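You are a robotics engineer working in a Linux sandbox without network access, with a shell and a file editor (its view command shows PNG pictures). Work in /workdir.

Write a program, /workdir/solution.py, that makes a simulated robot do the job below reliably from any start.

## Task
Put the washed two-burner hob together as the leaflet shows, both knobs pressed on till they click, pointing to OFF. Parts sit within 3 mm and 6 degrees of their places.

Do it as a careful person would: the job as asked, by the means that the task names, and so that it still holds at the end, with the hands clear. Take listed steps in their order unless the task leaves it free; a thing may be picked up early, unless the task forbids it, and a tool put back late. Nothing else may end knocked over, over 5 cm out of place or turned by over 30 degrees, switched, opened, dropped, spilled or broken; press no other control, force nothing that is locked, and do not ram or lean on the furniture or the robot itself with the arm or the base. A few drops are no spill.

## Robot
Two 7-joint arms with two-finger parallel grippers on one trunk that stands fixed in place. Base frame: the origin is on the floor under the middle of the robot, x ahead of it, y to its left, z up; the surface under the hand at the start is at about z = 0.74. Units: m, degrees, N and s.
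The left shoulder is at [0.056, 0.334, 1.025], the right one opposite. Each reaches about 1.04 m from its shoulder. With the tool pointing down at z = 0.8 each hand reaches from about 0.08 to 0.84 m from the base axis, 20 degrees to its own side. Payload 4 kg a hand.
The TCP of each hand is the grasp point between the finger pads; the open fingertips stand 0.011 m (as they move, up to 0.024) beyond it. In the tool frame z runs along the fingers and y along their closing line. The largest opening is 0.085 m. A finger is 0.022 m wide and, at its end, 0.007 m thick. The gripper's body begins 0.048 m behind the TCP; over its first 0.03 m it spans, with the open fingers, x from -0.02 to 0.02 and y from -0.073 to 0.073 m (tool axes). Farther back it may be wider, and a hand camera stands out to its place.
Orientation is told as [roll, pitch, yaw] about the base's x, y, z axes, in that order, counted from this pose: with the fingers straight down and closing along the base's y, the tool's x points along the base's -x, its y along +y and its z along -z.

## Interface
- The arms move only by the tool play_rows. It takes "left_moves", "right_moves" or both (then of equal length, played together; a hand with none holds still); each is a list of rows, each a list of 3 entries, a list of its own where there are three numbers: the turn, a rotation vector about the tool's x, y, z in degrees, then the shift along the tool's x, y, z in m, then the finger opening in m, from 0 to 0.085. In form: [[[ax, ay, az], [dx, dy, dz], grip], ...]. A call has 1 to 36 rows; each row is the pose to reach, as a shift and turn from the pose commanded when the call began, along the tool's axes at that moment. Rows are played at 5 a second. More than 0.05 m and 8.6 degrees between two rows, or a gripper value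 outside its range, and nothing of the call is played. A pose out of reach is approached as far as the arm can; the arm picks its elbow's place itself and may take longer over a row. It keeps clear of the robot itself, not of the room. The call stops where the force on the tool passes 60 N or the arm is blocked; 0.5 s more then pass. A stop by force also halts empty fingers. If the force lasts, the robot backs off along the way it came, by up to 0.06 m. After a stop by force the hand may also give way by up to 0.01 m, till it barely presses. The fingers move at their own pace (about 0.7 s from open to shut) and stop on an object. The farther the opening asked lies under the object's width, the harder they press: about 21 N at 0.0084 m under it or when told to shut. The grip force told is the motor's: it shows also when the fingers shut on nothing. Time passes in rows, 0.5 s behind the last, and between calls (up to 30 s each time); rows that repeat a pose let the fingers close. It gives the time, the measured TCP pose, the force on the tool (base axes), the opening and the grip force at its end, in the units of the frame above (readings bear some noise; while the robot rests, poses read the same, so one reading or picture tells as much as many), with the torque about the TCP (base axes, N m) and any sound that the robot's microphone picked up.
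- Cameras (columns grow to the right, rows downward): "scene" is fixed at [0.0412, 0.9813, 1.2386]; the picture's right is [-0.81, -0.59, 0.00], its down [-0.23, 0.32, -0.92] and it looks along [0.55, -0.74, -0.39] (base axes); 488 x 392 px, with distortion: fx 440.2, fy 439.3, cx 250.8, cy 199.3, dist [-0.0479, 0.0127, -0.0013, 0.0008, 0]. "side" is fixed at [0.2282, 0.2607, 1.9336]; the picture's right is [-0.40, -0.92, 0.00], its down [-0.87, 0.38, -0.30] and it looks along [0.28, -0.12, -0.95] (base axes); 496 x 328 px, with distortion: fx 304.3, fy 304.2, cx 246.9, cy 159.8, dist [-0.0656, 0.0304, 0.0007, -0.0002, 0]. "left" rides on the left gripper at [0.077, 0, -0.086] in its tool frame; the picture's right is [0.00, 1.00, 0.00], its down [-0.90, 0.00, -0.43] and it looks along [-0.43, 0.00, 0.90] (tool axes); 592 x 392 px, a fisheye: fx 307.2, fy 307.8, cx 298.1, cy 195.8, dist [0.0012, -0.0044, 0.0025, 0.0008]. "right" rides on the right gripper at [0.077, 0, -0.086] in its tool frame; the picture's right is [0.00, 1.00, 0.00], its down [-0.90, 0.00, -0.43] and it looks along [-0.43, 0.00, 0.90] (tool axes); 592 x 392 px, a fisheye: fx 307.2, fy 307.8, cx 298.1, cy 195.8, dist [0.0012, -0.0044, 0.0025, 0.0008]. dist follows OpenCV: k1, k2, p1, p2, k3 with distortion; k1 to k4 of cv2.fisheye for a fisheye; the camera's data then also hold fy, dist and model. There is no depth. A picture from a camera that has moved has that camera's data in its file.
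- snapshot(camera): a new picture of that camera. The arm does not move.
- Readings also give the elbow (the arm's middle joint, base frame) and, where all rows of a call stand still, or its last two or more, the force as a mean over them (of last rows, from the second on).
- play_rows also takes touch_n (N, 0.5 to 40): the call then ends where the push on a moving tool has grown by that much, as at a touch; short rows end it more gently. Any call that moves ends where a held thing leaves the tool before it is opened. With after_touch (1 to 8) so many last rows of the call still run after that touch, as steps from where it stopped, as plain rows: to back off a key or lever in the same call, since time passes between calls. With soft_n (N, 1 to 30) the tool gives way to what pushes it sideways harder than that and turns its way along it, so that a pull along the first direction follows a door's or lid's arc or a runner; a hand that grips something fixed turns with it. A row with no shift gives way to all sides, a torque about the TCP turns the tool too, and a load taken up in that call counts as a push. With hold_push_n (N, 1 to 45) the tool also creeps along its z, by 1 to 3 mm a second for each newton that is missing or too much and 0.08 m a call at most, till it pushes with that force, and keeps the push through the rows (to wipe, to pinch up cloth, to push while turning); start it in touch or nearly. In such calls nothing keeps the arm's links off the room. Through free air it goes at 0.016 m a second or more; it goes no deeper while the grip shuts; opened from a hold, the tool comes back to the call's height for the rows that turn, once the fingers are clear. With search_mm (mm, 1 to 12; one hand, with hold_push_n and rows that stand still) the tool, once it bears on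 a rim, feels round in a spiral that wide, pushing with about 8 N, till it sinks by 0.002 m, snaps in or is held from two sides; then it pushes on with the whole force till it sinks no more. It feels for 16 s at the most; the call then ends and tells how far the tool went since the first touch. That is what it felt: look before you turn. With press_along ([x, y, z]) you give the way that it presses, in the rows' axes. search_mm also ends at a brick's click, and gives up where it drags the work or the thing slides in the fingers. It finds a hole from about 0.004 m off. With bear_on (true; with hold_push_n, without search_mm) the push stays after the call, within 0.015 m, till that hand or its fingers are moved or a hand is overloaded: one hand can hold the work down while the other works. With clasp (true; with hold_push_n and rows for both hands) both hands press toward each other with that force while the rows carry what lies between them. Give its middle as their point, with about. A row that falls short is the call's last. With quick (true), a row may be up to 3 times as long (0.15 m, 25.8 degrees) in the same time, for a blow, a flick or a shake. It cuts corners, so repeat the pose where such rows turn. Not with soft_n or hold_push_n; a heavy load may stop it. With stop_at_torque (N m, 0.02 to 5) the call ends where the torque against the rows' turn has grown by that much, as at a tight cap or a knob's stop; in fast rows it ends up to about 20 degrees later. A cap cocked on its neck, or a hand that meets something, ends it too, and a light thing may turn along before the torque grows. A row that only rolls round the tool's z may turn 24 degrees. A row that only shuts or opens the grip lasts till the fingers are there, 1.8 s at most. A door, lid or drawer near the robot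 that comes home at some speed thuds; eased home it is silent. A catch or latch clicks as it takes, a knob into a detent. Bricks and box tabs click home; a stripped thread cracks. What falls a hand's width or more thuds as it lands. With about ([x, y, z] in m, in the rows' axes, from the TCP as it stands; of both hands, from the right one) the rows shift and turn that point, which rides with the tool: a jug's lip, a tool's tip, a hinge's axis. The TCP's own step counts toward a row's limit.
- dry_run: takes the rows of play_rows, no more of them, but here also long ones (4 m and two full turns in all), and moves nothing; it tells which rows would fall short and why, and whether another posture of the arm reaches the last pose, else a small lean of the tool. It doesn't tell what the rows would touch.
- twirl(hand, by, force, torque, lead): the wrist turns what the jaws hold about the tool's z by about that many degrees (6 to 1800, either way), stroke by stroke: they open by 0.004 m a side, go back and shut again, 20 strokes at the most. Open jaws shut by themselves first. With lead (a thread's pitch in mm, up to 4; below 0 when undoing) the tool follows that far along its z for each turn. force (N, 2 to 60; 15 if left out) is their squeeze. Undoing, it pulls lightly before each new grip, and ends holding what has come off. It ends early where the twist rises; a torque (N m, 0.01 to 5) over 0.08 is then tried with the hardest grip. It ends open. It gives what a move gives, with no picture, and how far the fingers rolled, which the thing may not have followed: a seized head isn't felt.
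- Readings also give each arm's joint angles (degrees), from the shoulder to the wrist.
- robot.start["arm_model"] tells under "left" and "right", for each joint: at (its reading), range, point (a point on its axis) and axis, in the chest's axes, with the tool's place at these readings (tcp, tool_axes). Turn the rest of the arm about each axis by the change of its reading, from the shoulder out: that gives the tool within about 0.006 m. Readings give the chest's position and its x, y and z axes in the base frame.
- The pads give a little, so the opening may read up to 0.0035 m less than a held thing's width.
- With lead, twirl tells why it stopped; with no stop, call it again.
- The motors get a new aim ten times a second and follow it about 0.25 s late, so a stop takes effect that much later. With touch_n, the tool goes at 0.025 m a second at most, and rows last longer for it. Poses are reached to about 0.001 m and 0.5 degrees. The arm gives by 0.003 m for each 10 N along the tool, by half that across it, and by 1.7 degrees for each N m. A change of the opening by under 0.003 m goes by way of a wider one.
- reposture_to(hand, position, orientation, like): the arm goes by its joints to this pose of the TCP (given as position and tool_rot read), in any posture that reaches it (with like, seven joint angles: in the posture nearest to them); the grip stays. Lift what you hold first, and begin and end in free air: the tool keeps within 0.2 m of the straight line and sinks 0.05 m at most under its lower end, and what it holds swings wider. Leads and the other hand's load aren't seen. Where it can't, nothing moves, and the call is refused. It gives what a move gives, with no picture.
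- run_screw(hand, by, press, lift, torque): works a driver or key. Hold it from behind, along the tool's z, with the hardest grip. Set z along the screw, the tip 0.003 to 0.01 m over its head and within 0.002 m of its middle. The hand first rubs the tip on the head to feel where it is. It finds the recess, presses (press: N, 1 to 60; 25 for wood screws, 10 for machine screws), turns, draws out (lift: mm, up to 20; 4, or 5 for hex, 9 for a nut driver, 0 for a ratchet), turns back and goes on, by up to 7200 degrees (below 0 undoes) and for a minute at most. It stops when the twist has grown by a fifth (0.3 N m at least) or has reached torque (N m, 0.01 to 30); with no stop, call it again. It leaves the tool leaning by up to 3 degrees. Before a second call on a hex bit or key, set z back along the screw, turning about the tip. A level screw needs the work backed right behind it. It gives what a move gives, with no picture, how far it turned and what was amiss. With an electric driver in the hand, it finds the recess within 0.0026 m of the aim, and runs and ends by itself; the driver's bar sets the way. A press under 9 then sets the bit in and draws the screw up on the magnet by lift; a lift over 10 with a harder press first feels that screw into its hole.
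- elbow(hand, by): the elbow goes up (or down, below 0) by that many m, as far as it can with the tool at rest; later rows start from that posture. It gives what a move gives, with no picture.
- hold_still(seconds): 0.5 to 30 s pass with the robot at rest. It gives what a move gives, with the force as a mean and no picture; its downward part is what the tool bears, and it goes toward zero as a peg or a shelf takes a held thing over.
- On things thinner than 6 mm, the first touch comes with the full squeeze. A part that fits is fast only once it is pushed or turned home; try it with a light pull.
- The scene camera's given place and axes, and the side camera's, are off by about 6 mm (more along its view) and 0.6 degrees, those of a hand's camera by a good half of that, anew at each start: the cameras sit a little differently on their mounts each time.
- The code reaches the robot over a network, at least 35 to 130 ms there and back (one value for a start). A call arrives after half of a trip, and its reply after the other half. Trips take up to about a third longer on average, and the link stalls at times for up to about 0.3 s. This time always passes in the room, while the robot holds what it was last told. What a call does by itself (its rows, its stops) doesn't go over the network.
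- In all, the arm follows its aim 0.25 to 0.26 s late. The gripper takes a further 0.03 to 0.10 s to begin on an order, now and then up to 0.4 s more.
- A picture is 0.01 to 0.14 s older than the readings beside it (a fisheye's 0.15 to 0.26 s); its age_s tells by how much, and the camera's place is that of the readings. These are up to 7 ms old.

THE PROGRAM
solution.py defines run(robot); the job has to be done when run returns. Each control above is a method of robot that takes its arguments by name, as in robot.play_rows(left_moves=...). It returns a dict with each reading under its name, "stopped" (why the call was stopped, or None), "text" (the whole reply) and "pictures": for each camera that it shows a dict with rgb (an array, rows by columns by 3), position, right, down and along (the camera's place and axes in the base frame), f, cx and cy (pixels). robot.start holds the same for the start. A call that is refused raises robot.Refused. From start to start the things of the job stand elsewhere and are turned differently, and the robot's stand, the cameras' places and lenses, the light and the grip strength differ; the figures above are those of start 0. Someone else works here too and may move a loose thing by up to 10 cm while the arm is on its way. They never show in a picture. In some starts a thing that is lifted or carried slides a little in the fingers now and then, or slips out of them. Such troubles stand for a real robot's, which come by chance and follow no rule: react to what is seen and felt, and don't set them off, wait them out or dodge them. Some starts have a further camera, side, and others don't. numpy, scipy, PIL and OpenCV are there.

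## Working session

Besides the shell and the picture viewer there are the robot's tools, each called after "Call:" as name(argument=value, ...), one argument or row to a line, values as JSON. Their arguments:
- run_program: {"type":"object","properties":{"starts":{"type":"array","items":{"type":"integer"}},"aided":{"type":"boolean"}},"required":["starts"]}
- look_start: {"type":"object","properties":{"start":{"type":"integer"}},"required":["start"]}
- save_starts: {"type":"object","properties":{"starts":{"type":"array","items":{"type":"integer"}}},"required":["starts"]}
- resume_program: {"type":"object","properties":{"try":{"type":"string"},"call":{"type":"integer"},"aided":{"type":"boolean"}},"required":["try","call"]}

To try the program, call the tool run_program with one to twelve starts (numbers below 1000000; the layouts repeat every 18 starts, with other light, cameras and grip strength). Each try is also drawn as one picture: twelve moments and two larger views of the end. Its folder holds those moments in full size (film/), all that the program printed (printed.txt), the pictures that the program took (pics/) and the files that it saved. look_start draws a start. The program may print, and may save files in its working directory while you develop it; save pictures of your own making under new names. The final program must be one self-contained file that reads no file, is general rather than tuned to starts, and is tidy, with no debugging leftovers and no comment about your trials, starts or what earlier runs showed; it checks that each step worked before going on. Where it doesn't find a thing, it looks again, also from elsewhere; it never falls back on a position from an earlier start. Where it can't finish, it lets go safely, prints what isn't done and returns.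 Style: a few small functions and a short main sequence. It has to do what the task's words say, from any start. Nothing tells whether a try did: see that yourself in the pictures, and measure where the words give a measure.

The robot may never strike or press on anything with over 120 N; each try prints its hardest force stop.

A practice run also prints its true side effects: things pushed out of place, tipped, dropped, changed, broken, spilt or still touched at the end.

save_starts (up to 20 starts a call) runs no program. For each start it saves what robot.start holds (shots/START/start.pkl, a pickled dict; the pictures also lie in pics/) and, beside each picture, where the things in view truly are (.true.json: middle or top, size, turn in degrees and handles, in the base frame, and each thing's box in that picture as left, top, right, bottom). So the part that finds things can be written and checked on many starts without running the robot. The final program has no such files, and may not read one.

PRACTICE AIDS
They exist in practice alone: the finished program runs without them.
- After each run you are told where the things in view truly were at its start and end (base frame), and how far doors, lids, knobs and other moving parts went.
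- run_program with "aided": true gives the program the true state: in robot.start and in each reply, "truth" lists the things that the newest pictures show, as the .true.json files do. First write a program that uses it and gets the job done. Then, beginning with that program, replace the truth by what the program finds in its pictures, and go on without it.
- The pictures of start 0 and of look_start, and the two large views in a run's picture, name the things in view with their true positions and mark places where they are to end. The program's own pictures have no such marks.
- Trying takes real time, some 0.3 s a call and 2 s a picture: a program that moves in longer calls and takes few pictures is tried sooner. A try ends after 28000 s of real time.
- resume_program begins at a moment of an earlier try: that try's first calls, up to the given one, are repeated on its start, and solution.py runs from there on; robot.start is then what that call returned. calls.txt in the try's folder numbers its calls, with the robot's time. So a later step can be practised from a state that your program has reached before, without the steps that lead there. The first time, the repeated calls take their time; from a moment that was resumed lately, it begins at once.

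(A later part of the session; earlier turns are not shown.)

View /workdir/v/k120.png

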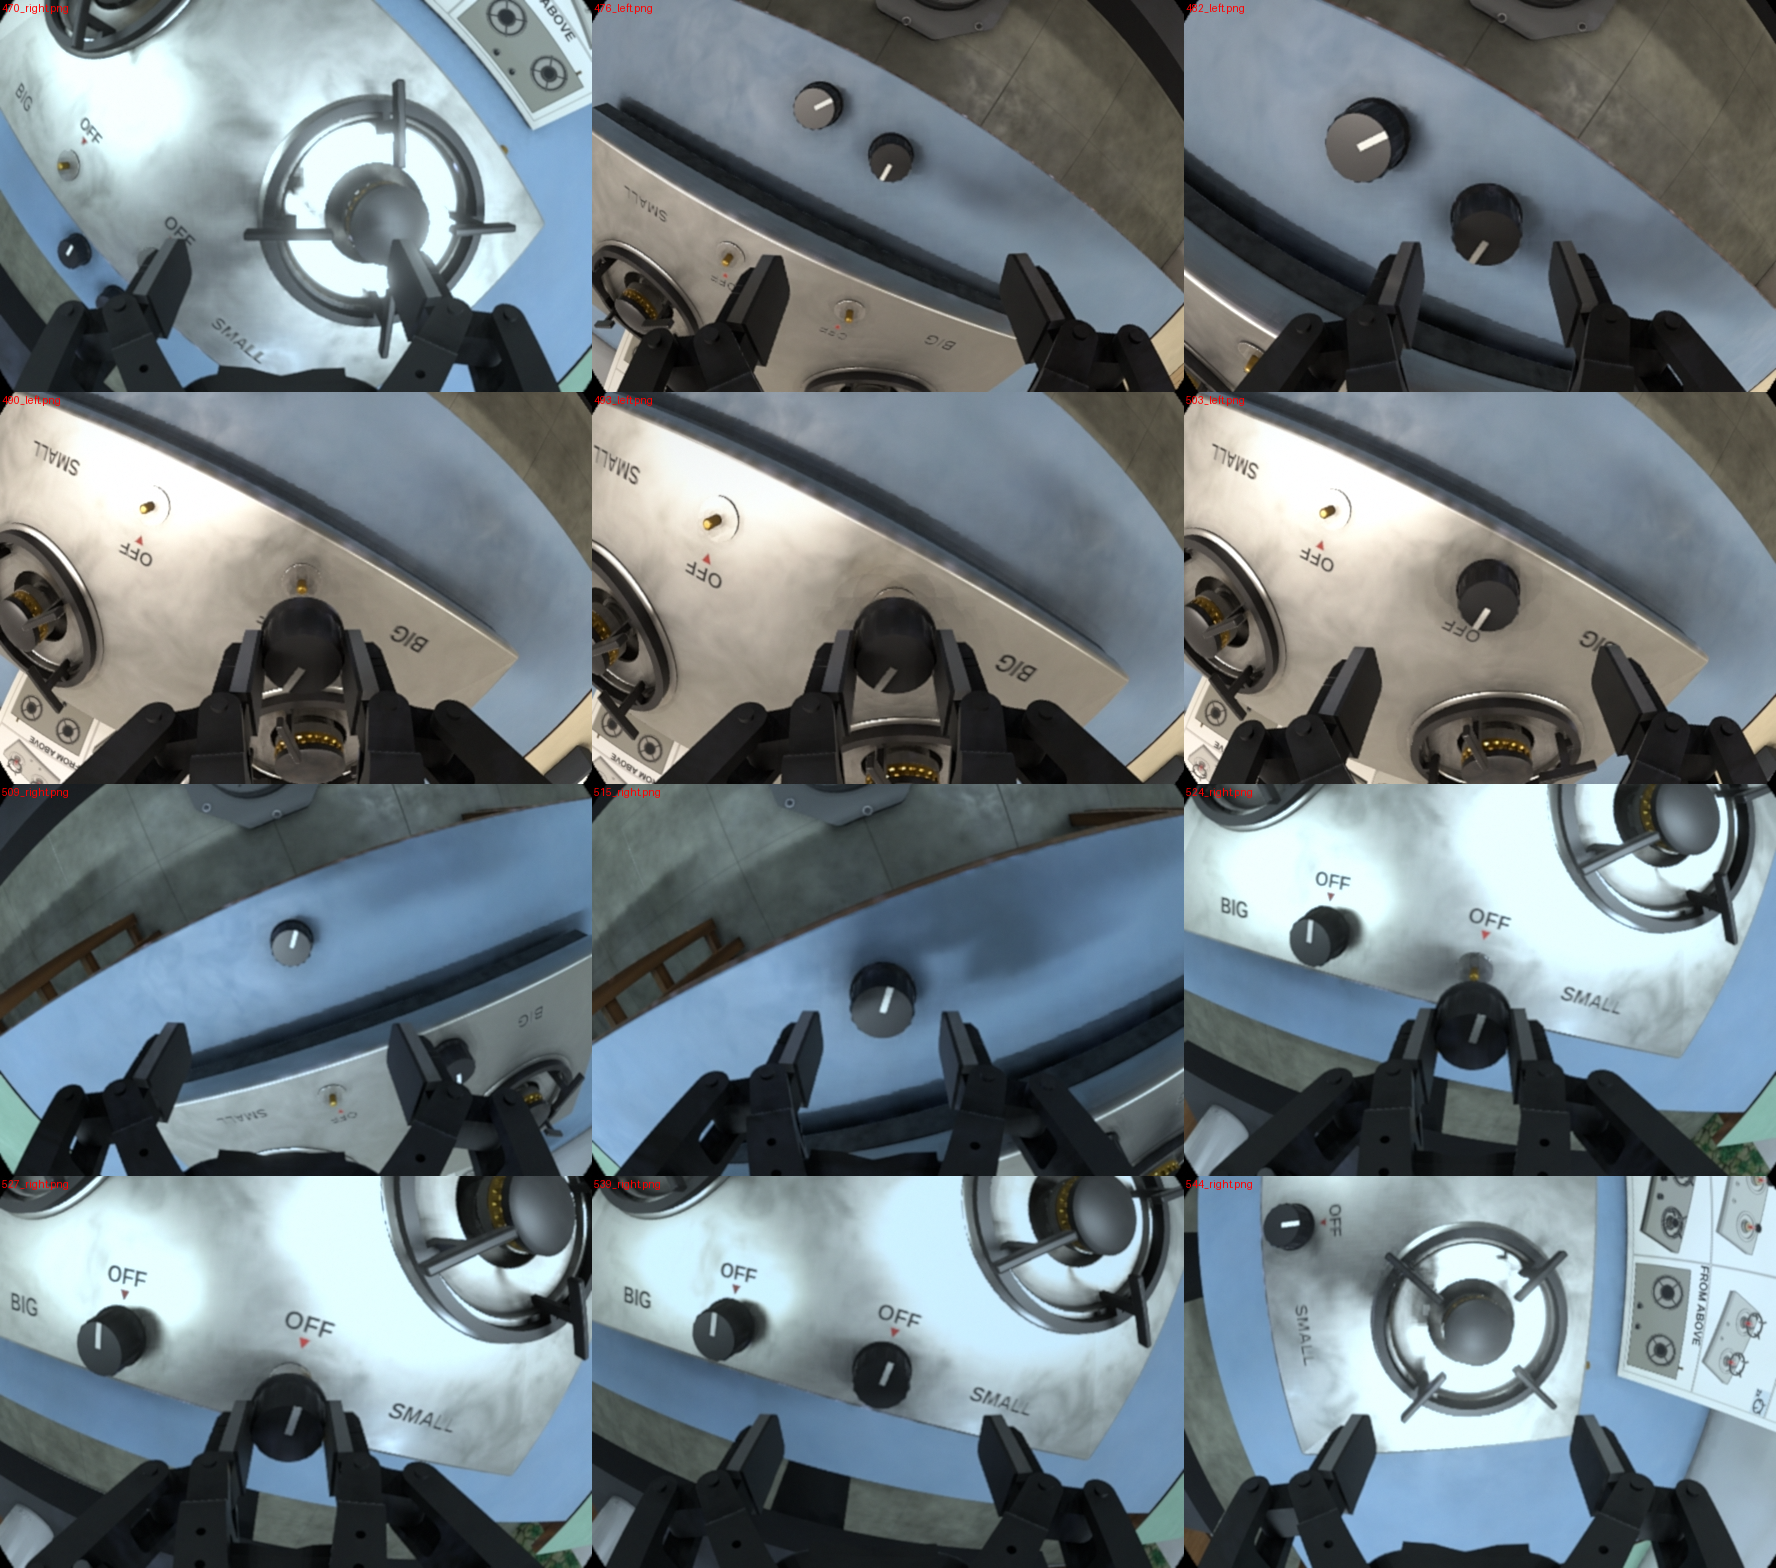

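```bash
cd /workdir; cat src/c_parts.py; cat src/b_view.py
```

```text
# ---- The parts ----

@dataclass(eq=False)
class Kind:
    """A kind of part. Heights count from its foot; rings and spokes are its edge samples when it is upright."""
    name: str
    family: str
    radius: float
    height: float
    profile: np.ndarray  # radius and height of each corner, for the parts that can tip over
    rings: np.ndarray
    spokes: np.ndarray


def make_kind(name, radius, height, profile, rings, spokes=()):
    """A kind of part from its sizes in mm."""
    return Kind(name, name.split()[-1], radius / 1000, height / 1000, np.reshape(profile, (-1, 2)) / 1000,
                np.vstack(rings), np.reshape(spokes, (-1, 8)))


def burner_kinds(size, radius, tube, bore):
    """The cup, crown and disc of one burner, from their sizes in mm."""
    return [
        make_kind(f'{size} cup', radius, 37,
                  [(5.8, 0.3), (tube, 0.6), (tube, 19), (radius, 26.9), (radius - 0.2, 37), (radius - 6.7, 37)],
                  [circle(radius, 37), circle(radius, 27, 1), circle(radius - 6.7, 36.4), circle(5.8, 27.2, step=1)]),
        make_kind(f'{size} crown', radius, 17,
                  [(bore, 0), (radius - 7.5, 0), (radius - 7.5, 6), (radius - 0.15, 6), (radius - 0.9, 16.7)],
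                  [circle(radius - 0.9, 16.7), circle(radius - 0.15, 6, 1), circle(bore, 16.6, -1, True)]),
        make_kind(f'{size} disc', radius, 14, [(bore - 0.7, 0.3), (bore - 0.6, 5.9), (radius, 5.9), (radius, 11.4)],
                  [band(radius, 5.5, 11.6)])]


KINDS = {kind.name: kind for kind in [
    *burner_kinds('big', 30, 18.5, 16.5), *burner_kinds('small', 24, 14.7, 11.55),
    make_kind('dish', 78, 13, [], [band(77.85, 11, 11.7), circle(62.55, 12.1), circle(62.45, 3.5, 1, True),
                                   circle(34.95, 2.5), circle(35, -0.4, 1, True)]),
    make_kind('rest', 73, 46, [], [band(73, 8.3, 18), band(66, 8.3, 18, True)],
              [spoke(a, 38, 62, 2.45, z, facing) for a in (0, 90, 180, 270) for z, facing in ((38, 1), (45.7, -1))]),
    make_kind('knob', 17, 22, [(17.7, 0), (14.6, 21.6)],
              [circle(14.3, 21.6, 1, step=-1), circle(14.8, 21.6, -1), circle(17.7, 0, 1)],
              [spoke(0, 2, 13, 1.62, 22.2, step=-1)])]}


@dataclass(eq=False)
class Part:
    """A part as seen: the middle of its foot, its axes, and the share of its edges that were found."""
    kind: Kind
    p: np.ndarray
    R: np.ndarray
    share: float

    @property
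    def bottom(self):
        return self.p[2] - foot_height(self.kind, self.R)

    @property
    def tipped(self):
        return is_tipped(self.kind, self.R)


def is_tipped(kind, R):
    return len(kind.profile) > 0 and slant(R) > 42


def extent(kind, R, way):
    """How far a part with axes R reaches from the middle of its foot in a direction."""
    return max((r * np.hypot(*way @ R[:, :2]) + z * way @ R[:, 2] for r, z in kind.profile), default=0.0)


def foot_height(kind, R):
    return extent(kind, R, -UP)


def outline(kind, R, sight):
    """The edge samples of a part with axes R, for an eye that lies in the direction sight."""
    if not is_tipped(kind, R):
        return np.vstack([kind.rings, kind.spokes])
    (radii, heights), sight = kind.profile.T, sight @ R / np.linalg.norm(sight)
    rings = np.vstack([circle(r, z, count=60) for r, z in kind.profile * 1000])
    flanks = [np.array([np.interp(z, heights, radii) * unit(heading(sight) + side) + z * UP
                        for z in np.arange(0.001, heights[-1], 0.001)]) for side in (-90, 90)]
    points = np.vstack([rings[:, :3], *flanks])
    tangents = np.vstack([np.cross(UP, rings[:, 3:6]), *(np.gradient(flank, 0.001, axis=0) for flank in flanks)])
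    normals = np.cross(tangents, sight)
    normals -= np.outer(normals @ R[2], R[2])
    sizes = np.linalg.norm(normals, axis=1, keepdims=True)
    x, y, z = np.moveaxis(points[:, None] + np.geomspace(0.002, 0.06, 16)[:, None] * sight, -1, 0)
    hidden = np.any(np.hypot(x, y) < np.interp(z, heights, radii, 0, 0) - 0.0002, axis=1)
    edges = np.hstack([points, normals / (sizes + 1e-9), np.zeros((len(points), 2))])[~hidden & (sizes[:, 0] > 0.4)]
    return edges[np.unique(np.round(np.cross(edges[:, :3], sight) / 0.002), axis=0, return_index=True)[1]]


def edge_field(view, origin, axes, shape):
    """The edges on a plane, as complex numbers: twice their direction, and a sharpness below 1."""
    colours, seen = view.unfold(origin, axes, shape)
    colours = cv2.GaussianBlur(colours, (0, 0), 0.7)
    slope = (cv2.Sobel(colours, -1, 0, 1) + 1j * cv2.Sobel(colours, -1, 1, 0)) / 8
    energy = np.sum(np.abs(slope) ** 2, 2)
    around = np.maximum(cv2.dilate(energy, np.ones((3, 3), np.uint8)), 2.5 * cv2.blur(energy, (7, 7)))
    return seen * np.sum(slope ** 2, 2) / (around + 16)


def likely_places(view, shapes, centre, axes, reach, count=16):
    """For each shape, the scores and places where its edges match best when it stands on a plane round centre."""
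    margin, size = int(max(np.abs(edges[:, :2]).max() for edges in shapes) / CELL) + 1, 2 * int(reach / CELL) + 1
    origin, fields = centre - axes @ [1, 1, 0] * (size // 2) * CELL, {}
    for edges in shapes:
        levels, cells = np.round(edges[:, 2] / 0.002), np.round(edges[:, :2] / CELL).astype(int) + margin
        for level in set(levels) - set(fields):
            corner = origin + axes @ [-margin * CELL, -margin * CELL, 0.002 * level]
            field = edge_field(view, corner, axes, (size + 2 * margin,) * 2)
            fields[level] = field.real.astype(np.float32), field.imag.astype(np.float32)
        score = np.zeros((size, size), np.float32)
        for level, (i, j), (x, y) in zip(levels, cells, edges[:, 3:5]):
            for field, weight in zip(fields[level], (x * x - y * y, 2 * x * y)):
                cv2.scaleAdd(field[i:i + size, j:j + size], weight, score, score)
        score /= np.sum(np.where(edges[:, 6] == 0, 1.0, 0.5))
        peaks = np.argwhere((score == maximum_filter(score, 5)) & (score > 0.12))
        peaks = peaks[np.argsort(-score[tuple(peaks.T)])[:count]]
        yield [(score[i, j], origin + axes @ [i * CELL, j * CELL, 0]) for i, j in peaks]


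def ring_colours(view, p, R, radius, z, count=72):
    """The colours all round a circle of a part; not a number where the hand hides them."""
    ring = np.array([radius * unit(a) + z * UP for a in np.arange(count) * 360 / count])
    pixels = view.project(p + ring @ R.T)
    return np.where(view.sees(pixels)[:, None], view.colours(pixels), np.nan)


def is_grooved(view, kind, p, R, z):
    """Whether the face at height z shows the 23 grooves of a crown's top."""
    tones = np.log(ring_colours(view, p, R, kind.radius - 0.0045, z, 144).mean(1) + 15)
    waves = np.abs(np.fft.rfft(np.nan_to_num(tones - gaussian_filter1d(tones, 3, mode='wrap'))))
    return waves[23] > 3 * np.mean([waves[16:21], waves[26:31]])


def looks_like(view, kind, p, R):
    """Whether a pose shows this kind's looks: a crown is brass, a cup has a hole, a disc is plain, a knob is marked."""
    tipped = is_tipped(kind, R)
    if kind.family in ('dish', 'rest') or tipped and kind.family == 'cup':
        return True
    if tipped and kind.family == 'knob':
        body, ground = (ring_colours(view, p + 0.011 * R[:, 2], view.axes, r, 0).mean(1) for r in (0.01, 0.026))
        return np.median(body) < 0.7 * np.median(ground)
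    top = 0.006 if tipped else kind.height - 0.001
    face = np.array([ring_colours(view, p, R, r * kind.radius, top, 36) for r in np.linspace(0.05, 0.85, 9)])
    floor = kind.height - 0.01 * (kind.family == 'cup')
    middle, around = (ring_colours(view, p, R, r, floor).mean(1) for r in (0.002, 0.0095))
    if np.isnan(face).mean() > 0.3 or np.isnan(around).any():
        return False
    red, green, blue = np.moveaxis(face[4:], -1, 0)
    brass = np.nanpercentile((np.minimum(red, green) - blue) / (green + 10), 80) > 0.3
    plain = np.percentile(np.nan_to_num(np.abs(np.diff(np.log(face.mean(2) + 15), 2, axis=0))).max(0), 75) < 0.19
    holed = middle.mean() < 0.65 * np.median(around)
    marked = gaussian_filter1d(around, 1, mode='wrap').max() > 1.2 * (np.percentile(around, 80) + 4)
    return {'crown': brass and not (tipped and is_grooved(view, kind, p, R, top)), 'disc': plain != tipped,
            'cup': holed and not brass, 'knob': marked and not brass}[kind.family]


def spoke_turn(view, kind, p, R):
    """How far a knob's mark or a rest's arms are turned from the x axis of R."""
    if kind.family == 'knob':
        tones = sum(ring_colours(view, p, R, r, kind.height, 120).mean(1) for r in (0.006, 0.009, 0.012))
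        return 3.0 * np.argmax(gaussian_filter1d(np.nan_to_num(tones), 2, mode='wrap'))
    angles = np.arange(0, 90, 2.0)
    strengths = [np.sum(np.minimum(edge_profiles(view, placed(kind.spokes, p, R @ turn(UP, a)), 0.5)[4].max(1), 25))
                 for a in angles]
    return angles[np.argmax(strengths)]


def measure(views, kind, p, R, spread, spans=(4, 2.5, 1.5)):
    """Fit a part's pose. spread tells how unsure it is: shifts along and turns about the axes of R."""
    def pose(x):
        return p + R @ x[:3], R @ turn(x[3:], 1.0)

    edges = outline(kind, R, views[-1].eye - p)
    x, share = fit(views, lambda x: placed(edges, *pose(x)), np.zeros(6), spread, spans)
    return Part(kind, *pose(x), share)


def gap(a, b):
    """The level distance between two places."""
    return np.linalg.norm(a[:2] - b[:2])


def best_seen(parts):
    return max(filter(None, parts), key=lambda part: part.share, default=None)


def distinct(parts):
    """Of parts that claim the same spot, the one that was seen best."""
    kept = []
    for part in sorted(parts, key=lambda part: -part.share - 2 * part.kind.radius):
        if all(gap(part.p, other.p) > 0.8 * min(part.kind.radius + other.kind.radius, 0.06) for other in kept):
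            kept.append(part)
    return kept


def is_real(view, part):
    """Whether a fit has met a part of its kind, and not merely some edges."""
    needed = 0.7 if part.kind.family == 'disc' and not part.tipped else 0.55
    return part.share > needed and looks_like(view, part.kind, part.p, part.R)


def confirm(view, kind, p, R, tilt):
    """The part that a rough pose belongs to, or None. tilt is how unsure its slant is, in degrees."""
    if not looks_like(view, kind, p, R):
        return None
    if len(kind.spokes) and not is_tipped(kind, R):
        R = R @ turn(UP, spoke_turn(view, kind, p, R))
    part = measure([view], kind, p, R, [0.003, 0.003, 0.001 + tilt / 1000, tilt, tilt, 5], (4 + tilt, 4, 2.5, 1.5))
    return part if is_real(view, part) else None


def find_parts(view, kinds, centre, reach, allowed):
    """The parts that stand upright on the level of centre, up to reach away from it along x and y."""
    places = likely_places(view, [kind.rings for kind in kinds], centre, np.eye(3), reach)
    found = [confirm(view, kind, p, np.eye(3), 0.1) for kind, best in zip(kinds, places) for _, p in best if allowed(p)]
    return distinct(filter(None, found))


def find_askew(view, kind, planes, reach, allowed=lambda p: True):
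    """The best sighting of a part that stands on one of the planes (a point and axes each), or None."""
    places = [(score, p, R) for centre, R in planes
              for score, p in next(likely_places(view, [kind.rings], centre, R, reach, 3))
              if allowed(p) and looks_like(view, kind, p, R)]
    places.sort(key=lambda place: -place[0])
    return best_seen(confirm(view, kind, p, R, 4) for _, p, R in places[:8])


def find_tipped(view, kind, centre, reach, slants, allowed=lambda p: True):
    """The best sighting of a part that lies at one of the slants on the level of centre, or None."""
    counts = np.ceil(44 * np.sin(np.radians(slants)) + 0.1).astype(int)
    turns = [turn(unit(360 * k / count), tilt) for tilt, count in zip(slants, counts) for k in range(count)]
    shapes = [placed(outline(kind, R, view.eye - centre), foot_height(kind, R) * UP, R) for R in turns]
    places = [(score, p + foot_height(kind, R) * UP, R)
              for R, best in zip(turns, likely_places(view, shapes, centre, np.eye(3), reach, 12))
              for score, p in best if allowed(p)]
    tried = []
    for _, p, R in sorted(places, key=lambda place: -place[0]):
        if len(tried) < 40 and sum(gap(p, other) < 0.012 for other, _ in tried) < 3:
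            tried.append((p, R))
    return best_seen(confirm(view, kind, p, R, 3) for p, R in tried)


def tilts(step, rings):
    """No tilt, and rings of tilts to all sides."""
    return [np.eye(3)] + [turn(unit(60 * k / n), step * n) for n in range(1, rings + 1) for k in range(6 * n)]


# ---- Pictures and edges ----

class View:
    """A hand camera's picture, with the camera's place corrected by the calibrated mount."""

    def __init__(self, shot, mount):
        self.shot = shot
        self.rgb = shot['rgb'].astype(np.float32)
        self.set_mount(mount)
        self.clear = self.clear_of_hand()

    def set_mount(self, mount):
        axes = np.array([self.shot[k] for k in ('right', 'down', 'along')], float).T
        self.eye = np.asarray(self.shot['position'], float) + axes @ mount[:3]
        self.axes = axes @ turn(mount[3:], 1.0)

    def project(self, points):
        x, y, z = np.moveaxis((points - self.eye) @ self.axes, -1, 0)
        r = np.hypot(x, y) + 1e-12
        angle = np.arctan2(r, z)
        scale = angle * np.polyval([*self.shot['dist'][::-1], 1.0], angle ** 2) / r
        return np.stack([self.shot['f'] * x * scale + self.shot['cx'],
                         self.shot['fy'] * y * scale + self.shot['cy']], -1)

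    def clear_of_hand(self):
        """A mask of the pixels that the gripper does not cover."""
        half, tip = self.shot['width'] / 2, fingertip(self.shot['width'])
        links = [[(0.0115, half, half + 0.008, tip), (0.0115, half, half + 0.008, tip - 0.04)],
                 [(0.008, half, half + 0.015, tip - 0.005), (0.008, half, half + 0.015, tip - 0.04)],
                 [(0.014, half, half + 0.018, tip - 0.036), (0.02, half - 0.003, half + 0.035, tip - 0.048),
                  (0.02, 0.008, 0.078, -0.085)],
                 [(0.018, 0.0, 0.03, -0.046), (0.038, 0.0, 0.04, -0.09)]]
        mask = np.ones(self.rgb.shape[:2], np.uint8)
        for link in links:
            for side in (-1, 1):
                corners = np.array([[x, side * y, z] for dx, y0, y1, z in link
                                    for x in (-dx, dx) for y in np.linspace(y0, y1, 4)])
                outline = self.project(self.shot['tcp'] + corners @ self.shot['R'].T)
                cv2.fillConvexPoly(mask, cv2.convexHull(np.round(outline).astype(np.int32)), 0)
        rows, columns = np.indices(mask.shape)
        mask[np.hypot(columns - self.shot['cx'], rows - self.shot['cy']) > 1.05 * self.shot['f']] = 0
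        return cv2.erode(mask, np.ones((7, 7), np.uint8), borderValue=0)

    def sees(self, pixels):
        return map_coordinates(self.clear, [pixels[..., 1], pixels[..., 0]], order=0) > 0

    def colours(self, pixels):
        return np.stack([map_coordinates(self.rgb[..., k], [pixels[..., 1], pixels[..., 0]], order=1, mode='nearest')
                         for k in range(3)], -1)

    def unfold(self, origin, axes, shape):
        """A plane as a map whose rows go along its x axis and columns along its y axis, and where it is seen."""
        grid = origin + np.moveaxis(np.indices(shape), 0, -1) @ axes.T[:2] * CELL
        pixels = self.project(grid).astype(np.float32)
        colours = cv2.remap(self.rgb, pixels, None, cv2.INTER_LINEAR)
        return colours, cv2.remap(self.clear, pixels, None, cv2.INTER_NEAREST)


def circle(radius, z, facing=0, inward=False, step=0, count=0):
    """Edge samples in mm: point, normal, the side they show from (1 near, -1 far, 0 all), brightness step outward."""
    count = count or int(np.clip(radius * 3, 20, 120))
    out = np.array([unit(a) for a in np.arange(count) * 360 / count])
    return np.hstack([(radius * out + z * UP) / 1000, -out if inward else out, np.tile([facing, step], (count, 1))])


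def band(radius, low, high, inward=False):
    """The outline of a round wall: its lower edge on the near side, its upper edge on the far side."""
    return np.vstack([circle(radius, low, 1, inward), circle(radius, high, -1, inward)])


def spoke(angle, start, end, half_width, z, facing=0, step=0):
    """The two long edges of a bar that points away from the middle."""
    return np.array([[*((r * unit(angle) + half_width * unit(angle + side) + z * UP) / 1000), *unit(angle + side),
                      facing, step] for r in np.linspace(start, end, 12) for side in (-90, 90)])


def placed(edges, centre, R):
    """Edge samples of a shape, carried to a pose."""
    return np.hstack([centre + edges[:, :3] @ R.T, edges[:, 3:6] @ R.T, edges[:, 6:]])


def edge_profiles(view, edges, span, spacing=0.5):
    """For the samples in sight: index, pixel, the picture's normal, and how edge-like it is along that normal."""
    points, normals = edges[:, :3], edges[:, 3:6]
    pixels = view.project(points)
    sight = view.eye - points
    facing = np.sum(normals * sight, 1) / np.linalg.norm(sight, axis=1)
    index = np.flatnonzero((edges[:, 6] * facing >= 0) & view.sees(pixels))
    points, normals, pixels = points[index], normals[index], pixels[index]
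    along = view.project(points + 1e-4 * np.cross(UP, normals)) - pixels
    across = along[:, ::-1] * [1, -1] / np.linalg.norm(along, axis=1, keepdims=True)
    across *= np.sign(np.sum(across * (view.project(points + 1e-4 * normals) - pixels), 1, keepdims=True))
    offsets = np.arange(-span - 2, span + 2 + spacing / 2, spacing)
    probes = pixels[:, None] + offsets[:, None] * across[:, None]
    colours = view.colours(probes)
    slope = gaussian_filter1d(colours, 0.7 / spacing, axis=1, order=1) / spacing
    strength = np.linalg.norm(slope, axis=2) * view.sees(probes)
    strength[slope.sum(2) * edges[index, 7:8] < 0] = 0
    margin = int(2 / spacing)
    return index, pixels, across, offsets[margin:-margin], strength[:, margin:-margin]


def match_edges(view, edges, span):
    """The picture's edge next to each sample: index, pixel and normal, and how many samples were in sight."""
    index, pixels, across, offsets, strength = edge_profiles(view, edges, span)
    peaks = (strength[:, 1:-1] >= strength[:, :-2]) & (strength[:, 1:-1] > strength[:, 2:]) & (strength[:, 1:-1] > 2.0)
    merit = peaks * np.sqrt(strength[:, 1:-1]) * np.exp(-(offsets[1:-1] / span) ** 2)
    rows = np.flatnonzero(merit.max(1, initial=0) > 0)
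    best = merit[rows].argmax(1) + 1
    before, peak, after = (strength[rows, best + k] for k in (-1, 0, 1))
    offset = offsets[best] + 0.25 * (before - after) / (before - 2 * peak + after)
    return index[rows], pixels[rows] + offset[:, None] * across[rows], across[rows], len(index)


def fit(views, model, guess, spread, spans=(5, 3, 2, 1.5)):
    """Fit model(x), which gives edge samples, to the pictures. Gives x and the share of samples that lie on an edge."""
    guess, spread = np.asarray(guess, float), np.asarray(spread, float)
    x = np.zeros(len(guess))

    def misses(x, matches):
        edges = model(guess + x * spread)
        return np.concatenate([np.sum((view.project(edges[index, :3]) - pixels) * across, 1)
                               for view, (index, pixels, across, _) in zip(views, matches)])

    def residuals(x, matches, scale):
        miss = misses(x, matches)
        return np.concatenate([np.sign(miss) * scale * np.sqrt(np.log1p((miss / scale) ** 2)), 0.7 * x])

    for span in spans:
        edges = model(guess + x * spread)
        matches = [match_edges(view, edges, span) for view in views]
        x = least_squares(residuals, x, args=(matches, span / 4), method='lm', max_nfev=12 * (len(x) + 1),
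                          xtol=1e-4, ftol=1e-4).x
    on_edge = np.sum(np.abs(misses(x, matches)) < 0.8)
    return guess + x * spread, on_edge / max(sum(match[3] for match in matches), 0.15 * len(edges))
```

Call:
run_program(
  starts=[132,133,134,135,136,137],
)

```text
start 132: the program ran to its end; ended at 729 s after 507 calls; force stops 0; side effects: none; picture: runs/040_start132/film.png
truly, at the start (base frame, m): big burner cup middle [0.349, 0.272, 0.758], turned -95.0 degrees; spill dish middle [0.445, 0.492, 0.746], turned 66.0 degrees; big flame crown middle [0.372, -0.036, 0.748], turned 168.0 degrees; big burner disc middle [0.707, 0.385, 0.747], turned 8.0 degrees; pot rest middle [0.663, 0.53, 0.763], turned -13.0 degrees; small burner cup middle [0.361, -0.118, 0.758], turned 85.0 degrees; spill dish middle [0.525, -0.376, 0.746], turned -76.0 degrees; small flame crown middle [0.329, 0.172, 0.748], turned -29.0 degrees; small burner disc middle [0.374, -0.241, 0.747], turned 26.0 degrees; pot rest middle [0.734, -0.373, 0.763], turned 19.0 degrees; control knob middle [0.361, 0.1, 0.751], turned -20.0 degrees; control knob middle [0.377, 0.044, 0.751], turned -94.0 degrees; two-burner hob middle [0.571, 0.072, 0.779], turned -90.0 degrees
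truly, at the end (base frame, m): big burner cup middle [0.591, 0.208, 0.794], turned -95.0 degrees; spill dish middle [0.591, 0.207, 0.802], turned 34.0 degrees; big flame crown middle [0.591, 0.208, 0.815], turned -162.0 degrees; big burner disc middle [0.591, 0.208, 0.826], turned -7.0 degrees; pot rest middle [0.592, 0.207, 0.824], turned -1.0 degrees; small burner cup middle [0.591, -0.063, 0.794], turned 69.0 degrees; spill dish middle [0.59, -0.062, 0.802], turned -41.0 degrees; small flame crown middle [0.591, -0.063, 0.815], turned -59.0 degrees; small burner disc middle [0.591, -0.062, 0.826], turned 41.0 degrees; pot rest middle [0.591, -0.062, 0.824], turned 90.0 degrees; control knob middle [0.457, 0.123, 0.819], turned -90.0 degrees; control knob middle [0.457, 0.023, 0.819], turned -90.0 degrees

start 133: the program ran to its end; ended at 799 s after 503 calls; force stops 0; side effects: none; picture: runs/040_start133/film.png
truly, at the start (base frame, m): big burner cup middle [0.474, 0.277, 0.758], turned -95.0 degrees; spill dish middle [0.605, 0.464, 0.746], turned -140.0 degrees; big flame crown middle [0.446, -0.093, 0.748], turned -94.0 degrees; big burner disc middle [0.43, 0.439, 0.747], turned -86.0 degrees; pot rest middle [0.917, 0.448, 0.763], turned 62.0 degrees; small burner cup middle [0.445, -0.18, 0.758], turned 162.0 degrees; spill dish middle [0.623, -0.296, 0.746], turned 86.0 degrees; small flame crown middle [0.473, 0.163, 0.748], turned 56.0 degrees; small burner disc middle [0.436, -0.328, 0.747], turned -177.0 degrees; pot rest middle [0.876, -0.29, 0.763], turned 168.0 degrees; control knob middle [0.483, 0.048, 0.751], turned -179.0 degrees; control knob middle [0.42, 0.059, 0.751], turned 14.0 degrees; two-burner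 hob middle [0.671, 0.072, 0.779], turned -90.0 degrees
truly, at the end (base frame, m): big burner cup middle [0.691, 0.207, 0.794], turned -92.0 degrees; spill dish middle [0.691, 0.208, 0.802], turned -169.0 degrees; big flame crown middle [0.691, 0.206, 0.815], turned -62.0 degrees; big burner disc middle [0.69, 0.206, 0.826], turned -115.0 degrees; pot rest middle [0.692, 0.208, 0.824], turned 0.0 degrees; small burner cup middle [0.691, -0.063, 0.794], turned 162.0 degrees; spill dish middle [0.691, -0.062, 0.802], turned 101.0 degrees; small flame crown middle [0.691, -0.063, 0.815], turned 26.0 degrees; small burner disc middle [0.692, -0.063, 0.826], turned -147.0 degrees; pot rest middle [0.691, -0.062, 0.824], turned 180.0 degrees; control knob middle [0.557, 0.023, 0.819], turned -91.0 degrees; control knob middle [0.557, 0.123, 0.819], turned -91.0 degrees
Trouble with the left big crown: the big crown is no longer where it was

start 134: the program ran to its end; ended at 751 s after 520 calls; force stops 0; side effects: none; picture: runs/040_start134/film.png
truly, at the start (base frame, m): big burner cup middle [0.466, 0.245, 0.758], turned -71.0 degrees; spill dish middle [0.653, 0.417, 0.746], turned -61.0 degrees; big flame crown middle [0.463, -0.141, 0.748], turned -7.0 degrees; big burner disc middle [0.441, 0.384, 0.747], turned -114.0 degrees; pot rest middle [0.888, 0.433, 0.763], turned -78.0 degrees; small burner cup middle [0.475, -0.224, 0.758], turned 67.0 degrees; spill dish middle [0.612, -0.362, 0.746], turned -80.0 degrees; small flame crown middle [0.448, 0.133, 0.748], turned 12.0 degrees; small burner disc middle [0.464, -0.358, 0.747], turned -152.0 degrees; pot rest middle [0.819, -0.366, 0.763], turned 79.0 degrees; control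 knob middle [0.484, 0.065, 0.751], turned -84.0 degrees; control knob middle [0.45, 0.001, 0.751], turned 26.0 degrees; two-burner hob middle [0.671, 0.023, 0.779], turned -90.0 degrees
truly, at the end (base frame, m): big burner cup middle [0.691, 0.158, 0.794], turned -72.0 degrees; spill dish middle [0.691, 0.158, 0.802], turned -100.0 degrees; big flame crown middle [0.691, 0.157, 0.815], turned 24.0 degrees; big burner disc middle [0.692, 0.157, 0.826], turned -144.0 degrees; pot rest middle [0.691, 0.157, 0.824], turned -90.0 degrees; small burner cup middle [0.691, -0.112, 0.794], turned 90.0 degrees; spill dish middle [0.692, -0.112, 0.802], turned -64.0 degrees; small flame crown middle [0.692, -0.112, 0.815], turned -18.0 degrees; small burner disc middle [0.692, -0.111, 0.826], turned -122.0 degrees; pot rest middle [0.691, -0.112, 0.824], turned 90.0 degrees; control knob middle [0.557, 0.073, 0.819], turned -90.0 degrees; control knob middle [0.557, -0.027, 0.819], turned -89.0 degrees
Trouble with the right small cup: the small cup is no longer where it was

start 135: the program ran to its end; ended at 721 s after 513 calls; force stops 0; side effects: none; picture: runs/040_start135/film.png
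truly, at the start (base frame, m): big burner cup middle [0.398, 0.183, 0.758], turned 119.0 degrees; spill dish middle [0.538, 0.405, 0.746], turned 2.0 degrees; big flame crown middle [0.401, -0.14, 0.748], turned 144.0 degrees; big burner disc middle [0.406, 0.282, 0.747], turned -92.0 degrees; pot rest middle [0.81, 0.413, 0.763], turned 55.0 degrees; small burner cup middle [0.413, -0.252, 0.758], turned 130.0 degrees; spill dish middle [0.549, -0.38, 0.746], turned -89.0 degrees; small flame crown middle [0.418, 0.092, 0.748], turned -94.0 degrees; small burner disc middle [0.419, -0.342, 0.747], turned -122.0 degrees; pot rest middle [0.739, -0.492, 0.763], turned -175.0 degrees; control knob middle [0.435, 0.009, 0.751], turned -18.0 degrees; control knob middle [0.424, -0.06, 0.751], turned 159.0 degrees; two-burner hob middle [0.621, -0.027, 0.779], turned -90.0 degrees
truly, at the end (base frame, m): big burner cup middle [0.642, 0.107, 0.794], turned 123.0 degrees; spill dish middle [0.641, 0.107, 0.802], turned -34.0 degrees; big flame crown middle [0.642, 0.107, 0.815], turned 169.0 degrees; big burner disc middle [0.642, 0.107, 0.826], turned -106.0 degrees; pot rest middle [0.642, 0.108, 0.824], turned 0.0 degrees; small burner cup middle [0.641, -0.162, 0.794], turned 131.0 degrees; spill dish middle [0.641, -0.163, 0.802], turned -72.0 degrees; small flame crown middle [0.641, -0.163, 0.815], turned -122.0 degrees; small burner disc middle [0.641, -0.163, 0.826], turned -108.0 degrees; pot rest middle [0.641, -0.162, 0.824], turned -180.0 degrees; control knob middle [0.507, 0.023, 0.819], turned -89.0 degrees; control knob middle [0.507, -0.077, 0.819], turned -89.0 degrees
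Trouble with the right dish: the right arm did not get to [ 0.606 -0.34   0.892]: stopped in row 5 (right hand): the held thing left the tool; the commanded pose is now the measured one

start 136: the program ran to its end; ended at 833 s after 551 calls; force stops 0; side effects: none; picture: runs/040_start136/film.png
truly, at the start (base frame, m): big burner cup middle [0.458, 0.257, 0.758], turned 67.0 degrees; spill dish middle [0.609, 0.408, 0.746], turned -94.0 degrees; big flame crown middle [0.458, -0.084, 0.748], turned -72.0 degrees; big burner disc middle [0.453, 0.389, 0.747], turned -65.0 degrees; pot rest middle [0.817, 0.45, 0.763], turned 112.0 degrees; small burner cup middle [0.472, -0.192, 0.758], turned 164.0 degrees; spill dish middle [0.592, -0.345, 0.746], turned -80.0 degrees; small flame crown middle [0.467, 0.162, 0.748], turned -20.0 degrees; small burner disc middle [0.429, -0.298, 0.747], turned -108.0 degrees; pot rest middle [0.801, -0.403, 0.763], turned -146.0 degrees; control knob middle [0.455, 0.076, 0.751], turned -75.0 degrees; control knob middle [0.429, 0.009, 0.751], turned 42.0 degrees; two-burner hob middle [0.671, 0.022, 0.779], turned -90.0 degrees
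truly, at the end (base frame, m): big burner cup middle [0.691, 0.157, 0.794], turned 67.0 degrees; spill dish middle [0.691, 0.156, 0.802], turned -123.0 degrees; big flame crown middle [0.691, 0.158, 0.815], turned -42.0 degrees; big burner disc middle [0.691, 0.157, 0.826], turned -95.0 degrees; pot rest middle [0.691, 0.156, 0.824], turned 90.0 degrees; small burner cup middle [0.691, -0.112, 0.794], turned 164.0 degrees; spill dish middle [0.691, -0.112, 0.802], turned -56.0 degrees; small flame crown middle [0.69, -0.112, 0.815], turned -50.0 degrees; small burner disc middle [0.69, -0.112, 0.826], turned -93.0 degrees; pot rest middle [0.691, -0.113, 0.824], turned -90.0 degrees; control knob middle [0.557, 0.072, 0.819], turned -90.0 degrees; control knob middle [0.557, -0.028, 0.819], turned -90.0 degrees
Trouble with the left knob: the knob is no longer where it was

start 137: the program ran to its end; ended at 742 s after 523 calls; force stops 0; side effects: none; picture: runs/040_start137/film.png
truly, at the start (base frame, m): big burner cup middle [0.317, 0.222, 0.758], turned -108.0 degrees; spill dish middle [0.444, 0.388, 0.746], turned -87.0 degrees; big flame crown middle [0.309, -0.105, 0.748], turned 50.0 degrees; big burner disc middle [0.306, 0.327, 0.747], turned 143.0 degrees; pot rest middle [0.689, 0.465, 0.763], turned 18.0 degrees; small burner cup middle [0.323, -0.203, 0.758], turned -131.0 degrees; spill dish middle [0.529, -0.355, 0.746], turned -89.0 degrees; small flame crown middle [0.314, 0.126, 0.748], turned -78.0 degrees; small burner disc middle [0.336, -0.324, 0.747], turned 31.0 degrees; pot rest middle [0.734, -0.366, 0.763], turned 47.0 degrees; control knob middle [0.318, 0.041, 0.751], turned -77.0 degrees; control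 knob middle [0.315, -0.024, 0.751], turned -78.0 degrees; two-burner hob middle [0.521, 0.023, 0.779], turned -90.0 degrees; hob leaflet middle [0.796, 0.082, 0.873], turned -91.0 degrees
truly, at the end (base frame, m): big burner cup middle [0.541, 0.158, 0.794], turned -111.0 degrees; spill dish middle [0.541, 0.157, 0.802], turned -86.0 degrees; big flame crown middle [0.541, 0.157, 0.815], turned 94.0 degrees; big burner disc middle [0.54, 0.157, 0.826], turned 129.0 degrees; pot rest middle [0.541, 0.158, 0.824], turned 0.0 degrees; small burner cup middle [0.541, -0.113, 0.794], turned -132.0 degrees; spill dish middle [0.541, -0.112, 0.802], turned -63.0 degrees; small flame crown middle [0.541, -0.112, 0.815], turned -107.0 degrees; small burner disc middle [0.542, -0.112, 0.826], turned 60.0 degrees; pot rest middle [0.541, -0.112, 0.824], turned 90.0 degrees; control knob middle [0.407, 0.073, 0.819], turned -90.0 degrees; control knob middle [0.407, -0.027, 0.819], turned -90.0 degrees
Trouble with the left dish: the left arm did not get to [0.491 0.206 0.891]: stopped in row 9 (left hand): the held thing left the tool; the commanded pose is now the measured one
```

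```bash
cd /workdir; cmp solution.py runs/040_start137/solution.py && cmp solution.py runs/039_start120/solution.py && echo "same file as tested"; grep -cE "DEBUG|pickle|open\(|truth|note\(" solution.py; for d in runs/039_* runs/040_*; do echo "${d#runs/}: $(grep -cE 'left the tool|slipped' $d/printed.txt) slips, $(grep -c 'no longer' $d/printed.txt) not-there, $(grep -c 'out of reach' $d/printed.txt) reach, $(grep -cE 'Stopped|Not done' $d/printed.txt) unfinished"; done
```

```text
same file as tested
0
039_start120: 1 slips, 1 not-there, 0 reach, 0 unfinished
039_start121: 1 slips, 0 not-there, 0 reach, 0 unfinished
039_start122: 0 slips, 0 not-there, 0 reach, 0 unfinished
039_start123: 0 slips, 0 not-there, 0 reach, 0 unfinished
039_start124: 0 slips, 0 not-there, 0 reach, 0 unfinished
039_start125: 2 slips, 0 not-there, 0 reach, 0 unfinished
039_start126: 0 slips, 1 not-there, 0 reach, 0 unfinished
039_start127: 0 slips, 0 not-there, 0 reach, 0 unfinished
039_start128: 3 slips, 0 not-there, 1 reach, 0 unfinished
039_start129: 0 slips, 0 not-there, 0 reach, 0 unfinished
039_start130: 0 slips, 0 not-there, 0 reach, 0 unfinished
039_start131: 0 slips, 0 not-there, 0 reach, 0 unfinished
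040_start132: 0 slips, 0 not-there, 0 reach, 0 unfinished
040_start133: 0 slips, 1 not-there, 0 reach, 0 unfinished
040_start134: 0 slips, 1 not-there, 0 reach, 0 unfinished
040_start135: 1 slips, 0 not-there, 0 reach, 0 unfinished
040_start136: 0 slips, 1 not-there, 0 reach, 0 unfinished
040_start137: 1 slips, 0 not-there, 0 reach, 0 unfinished
```

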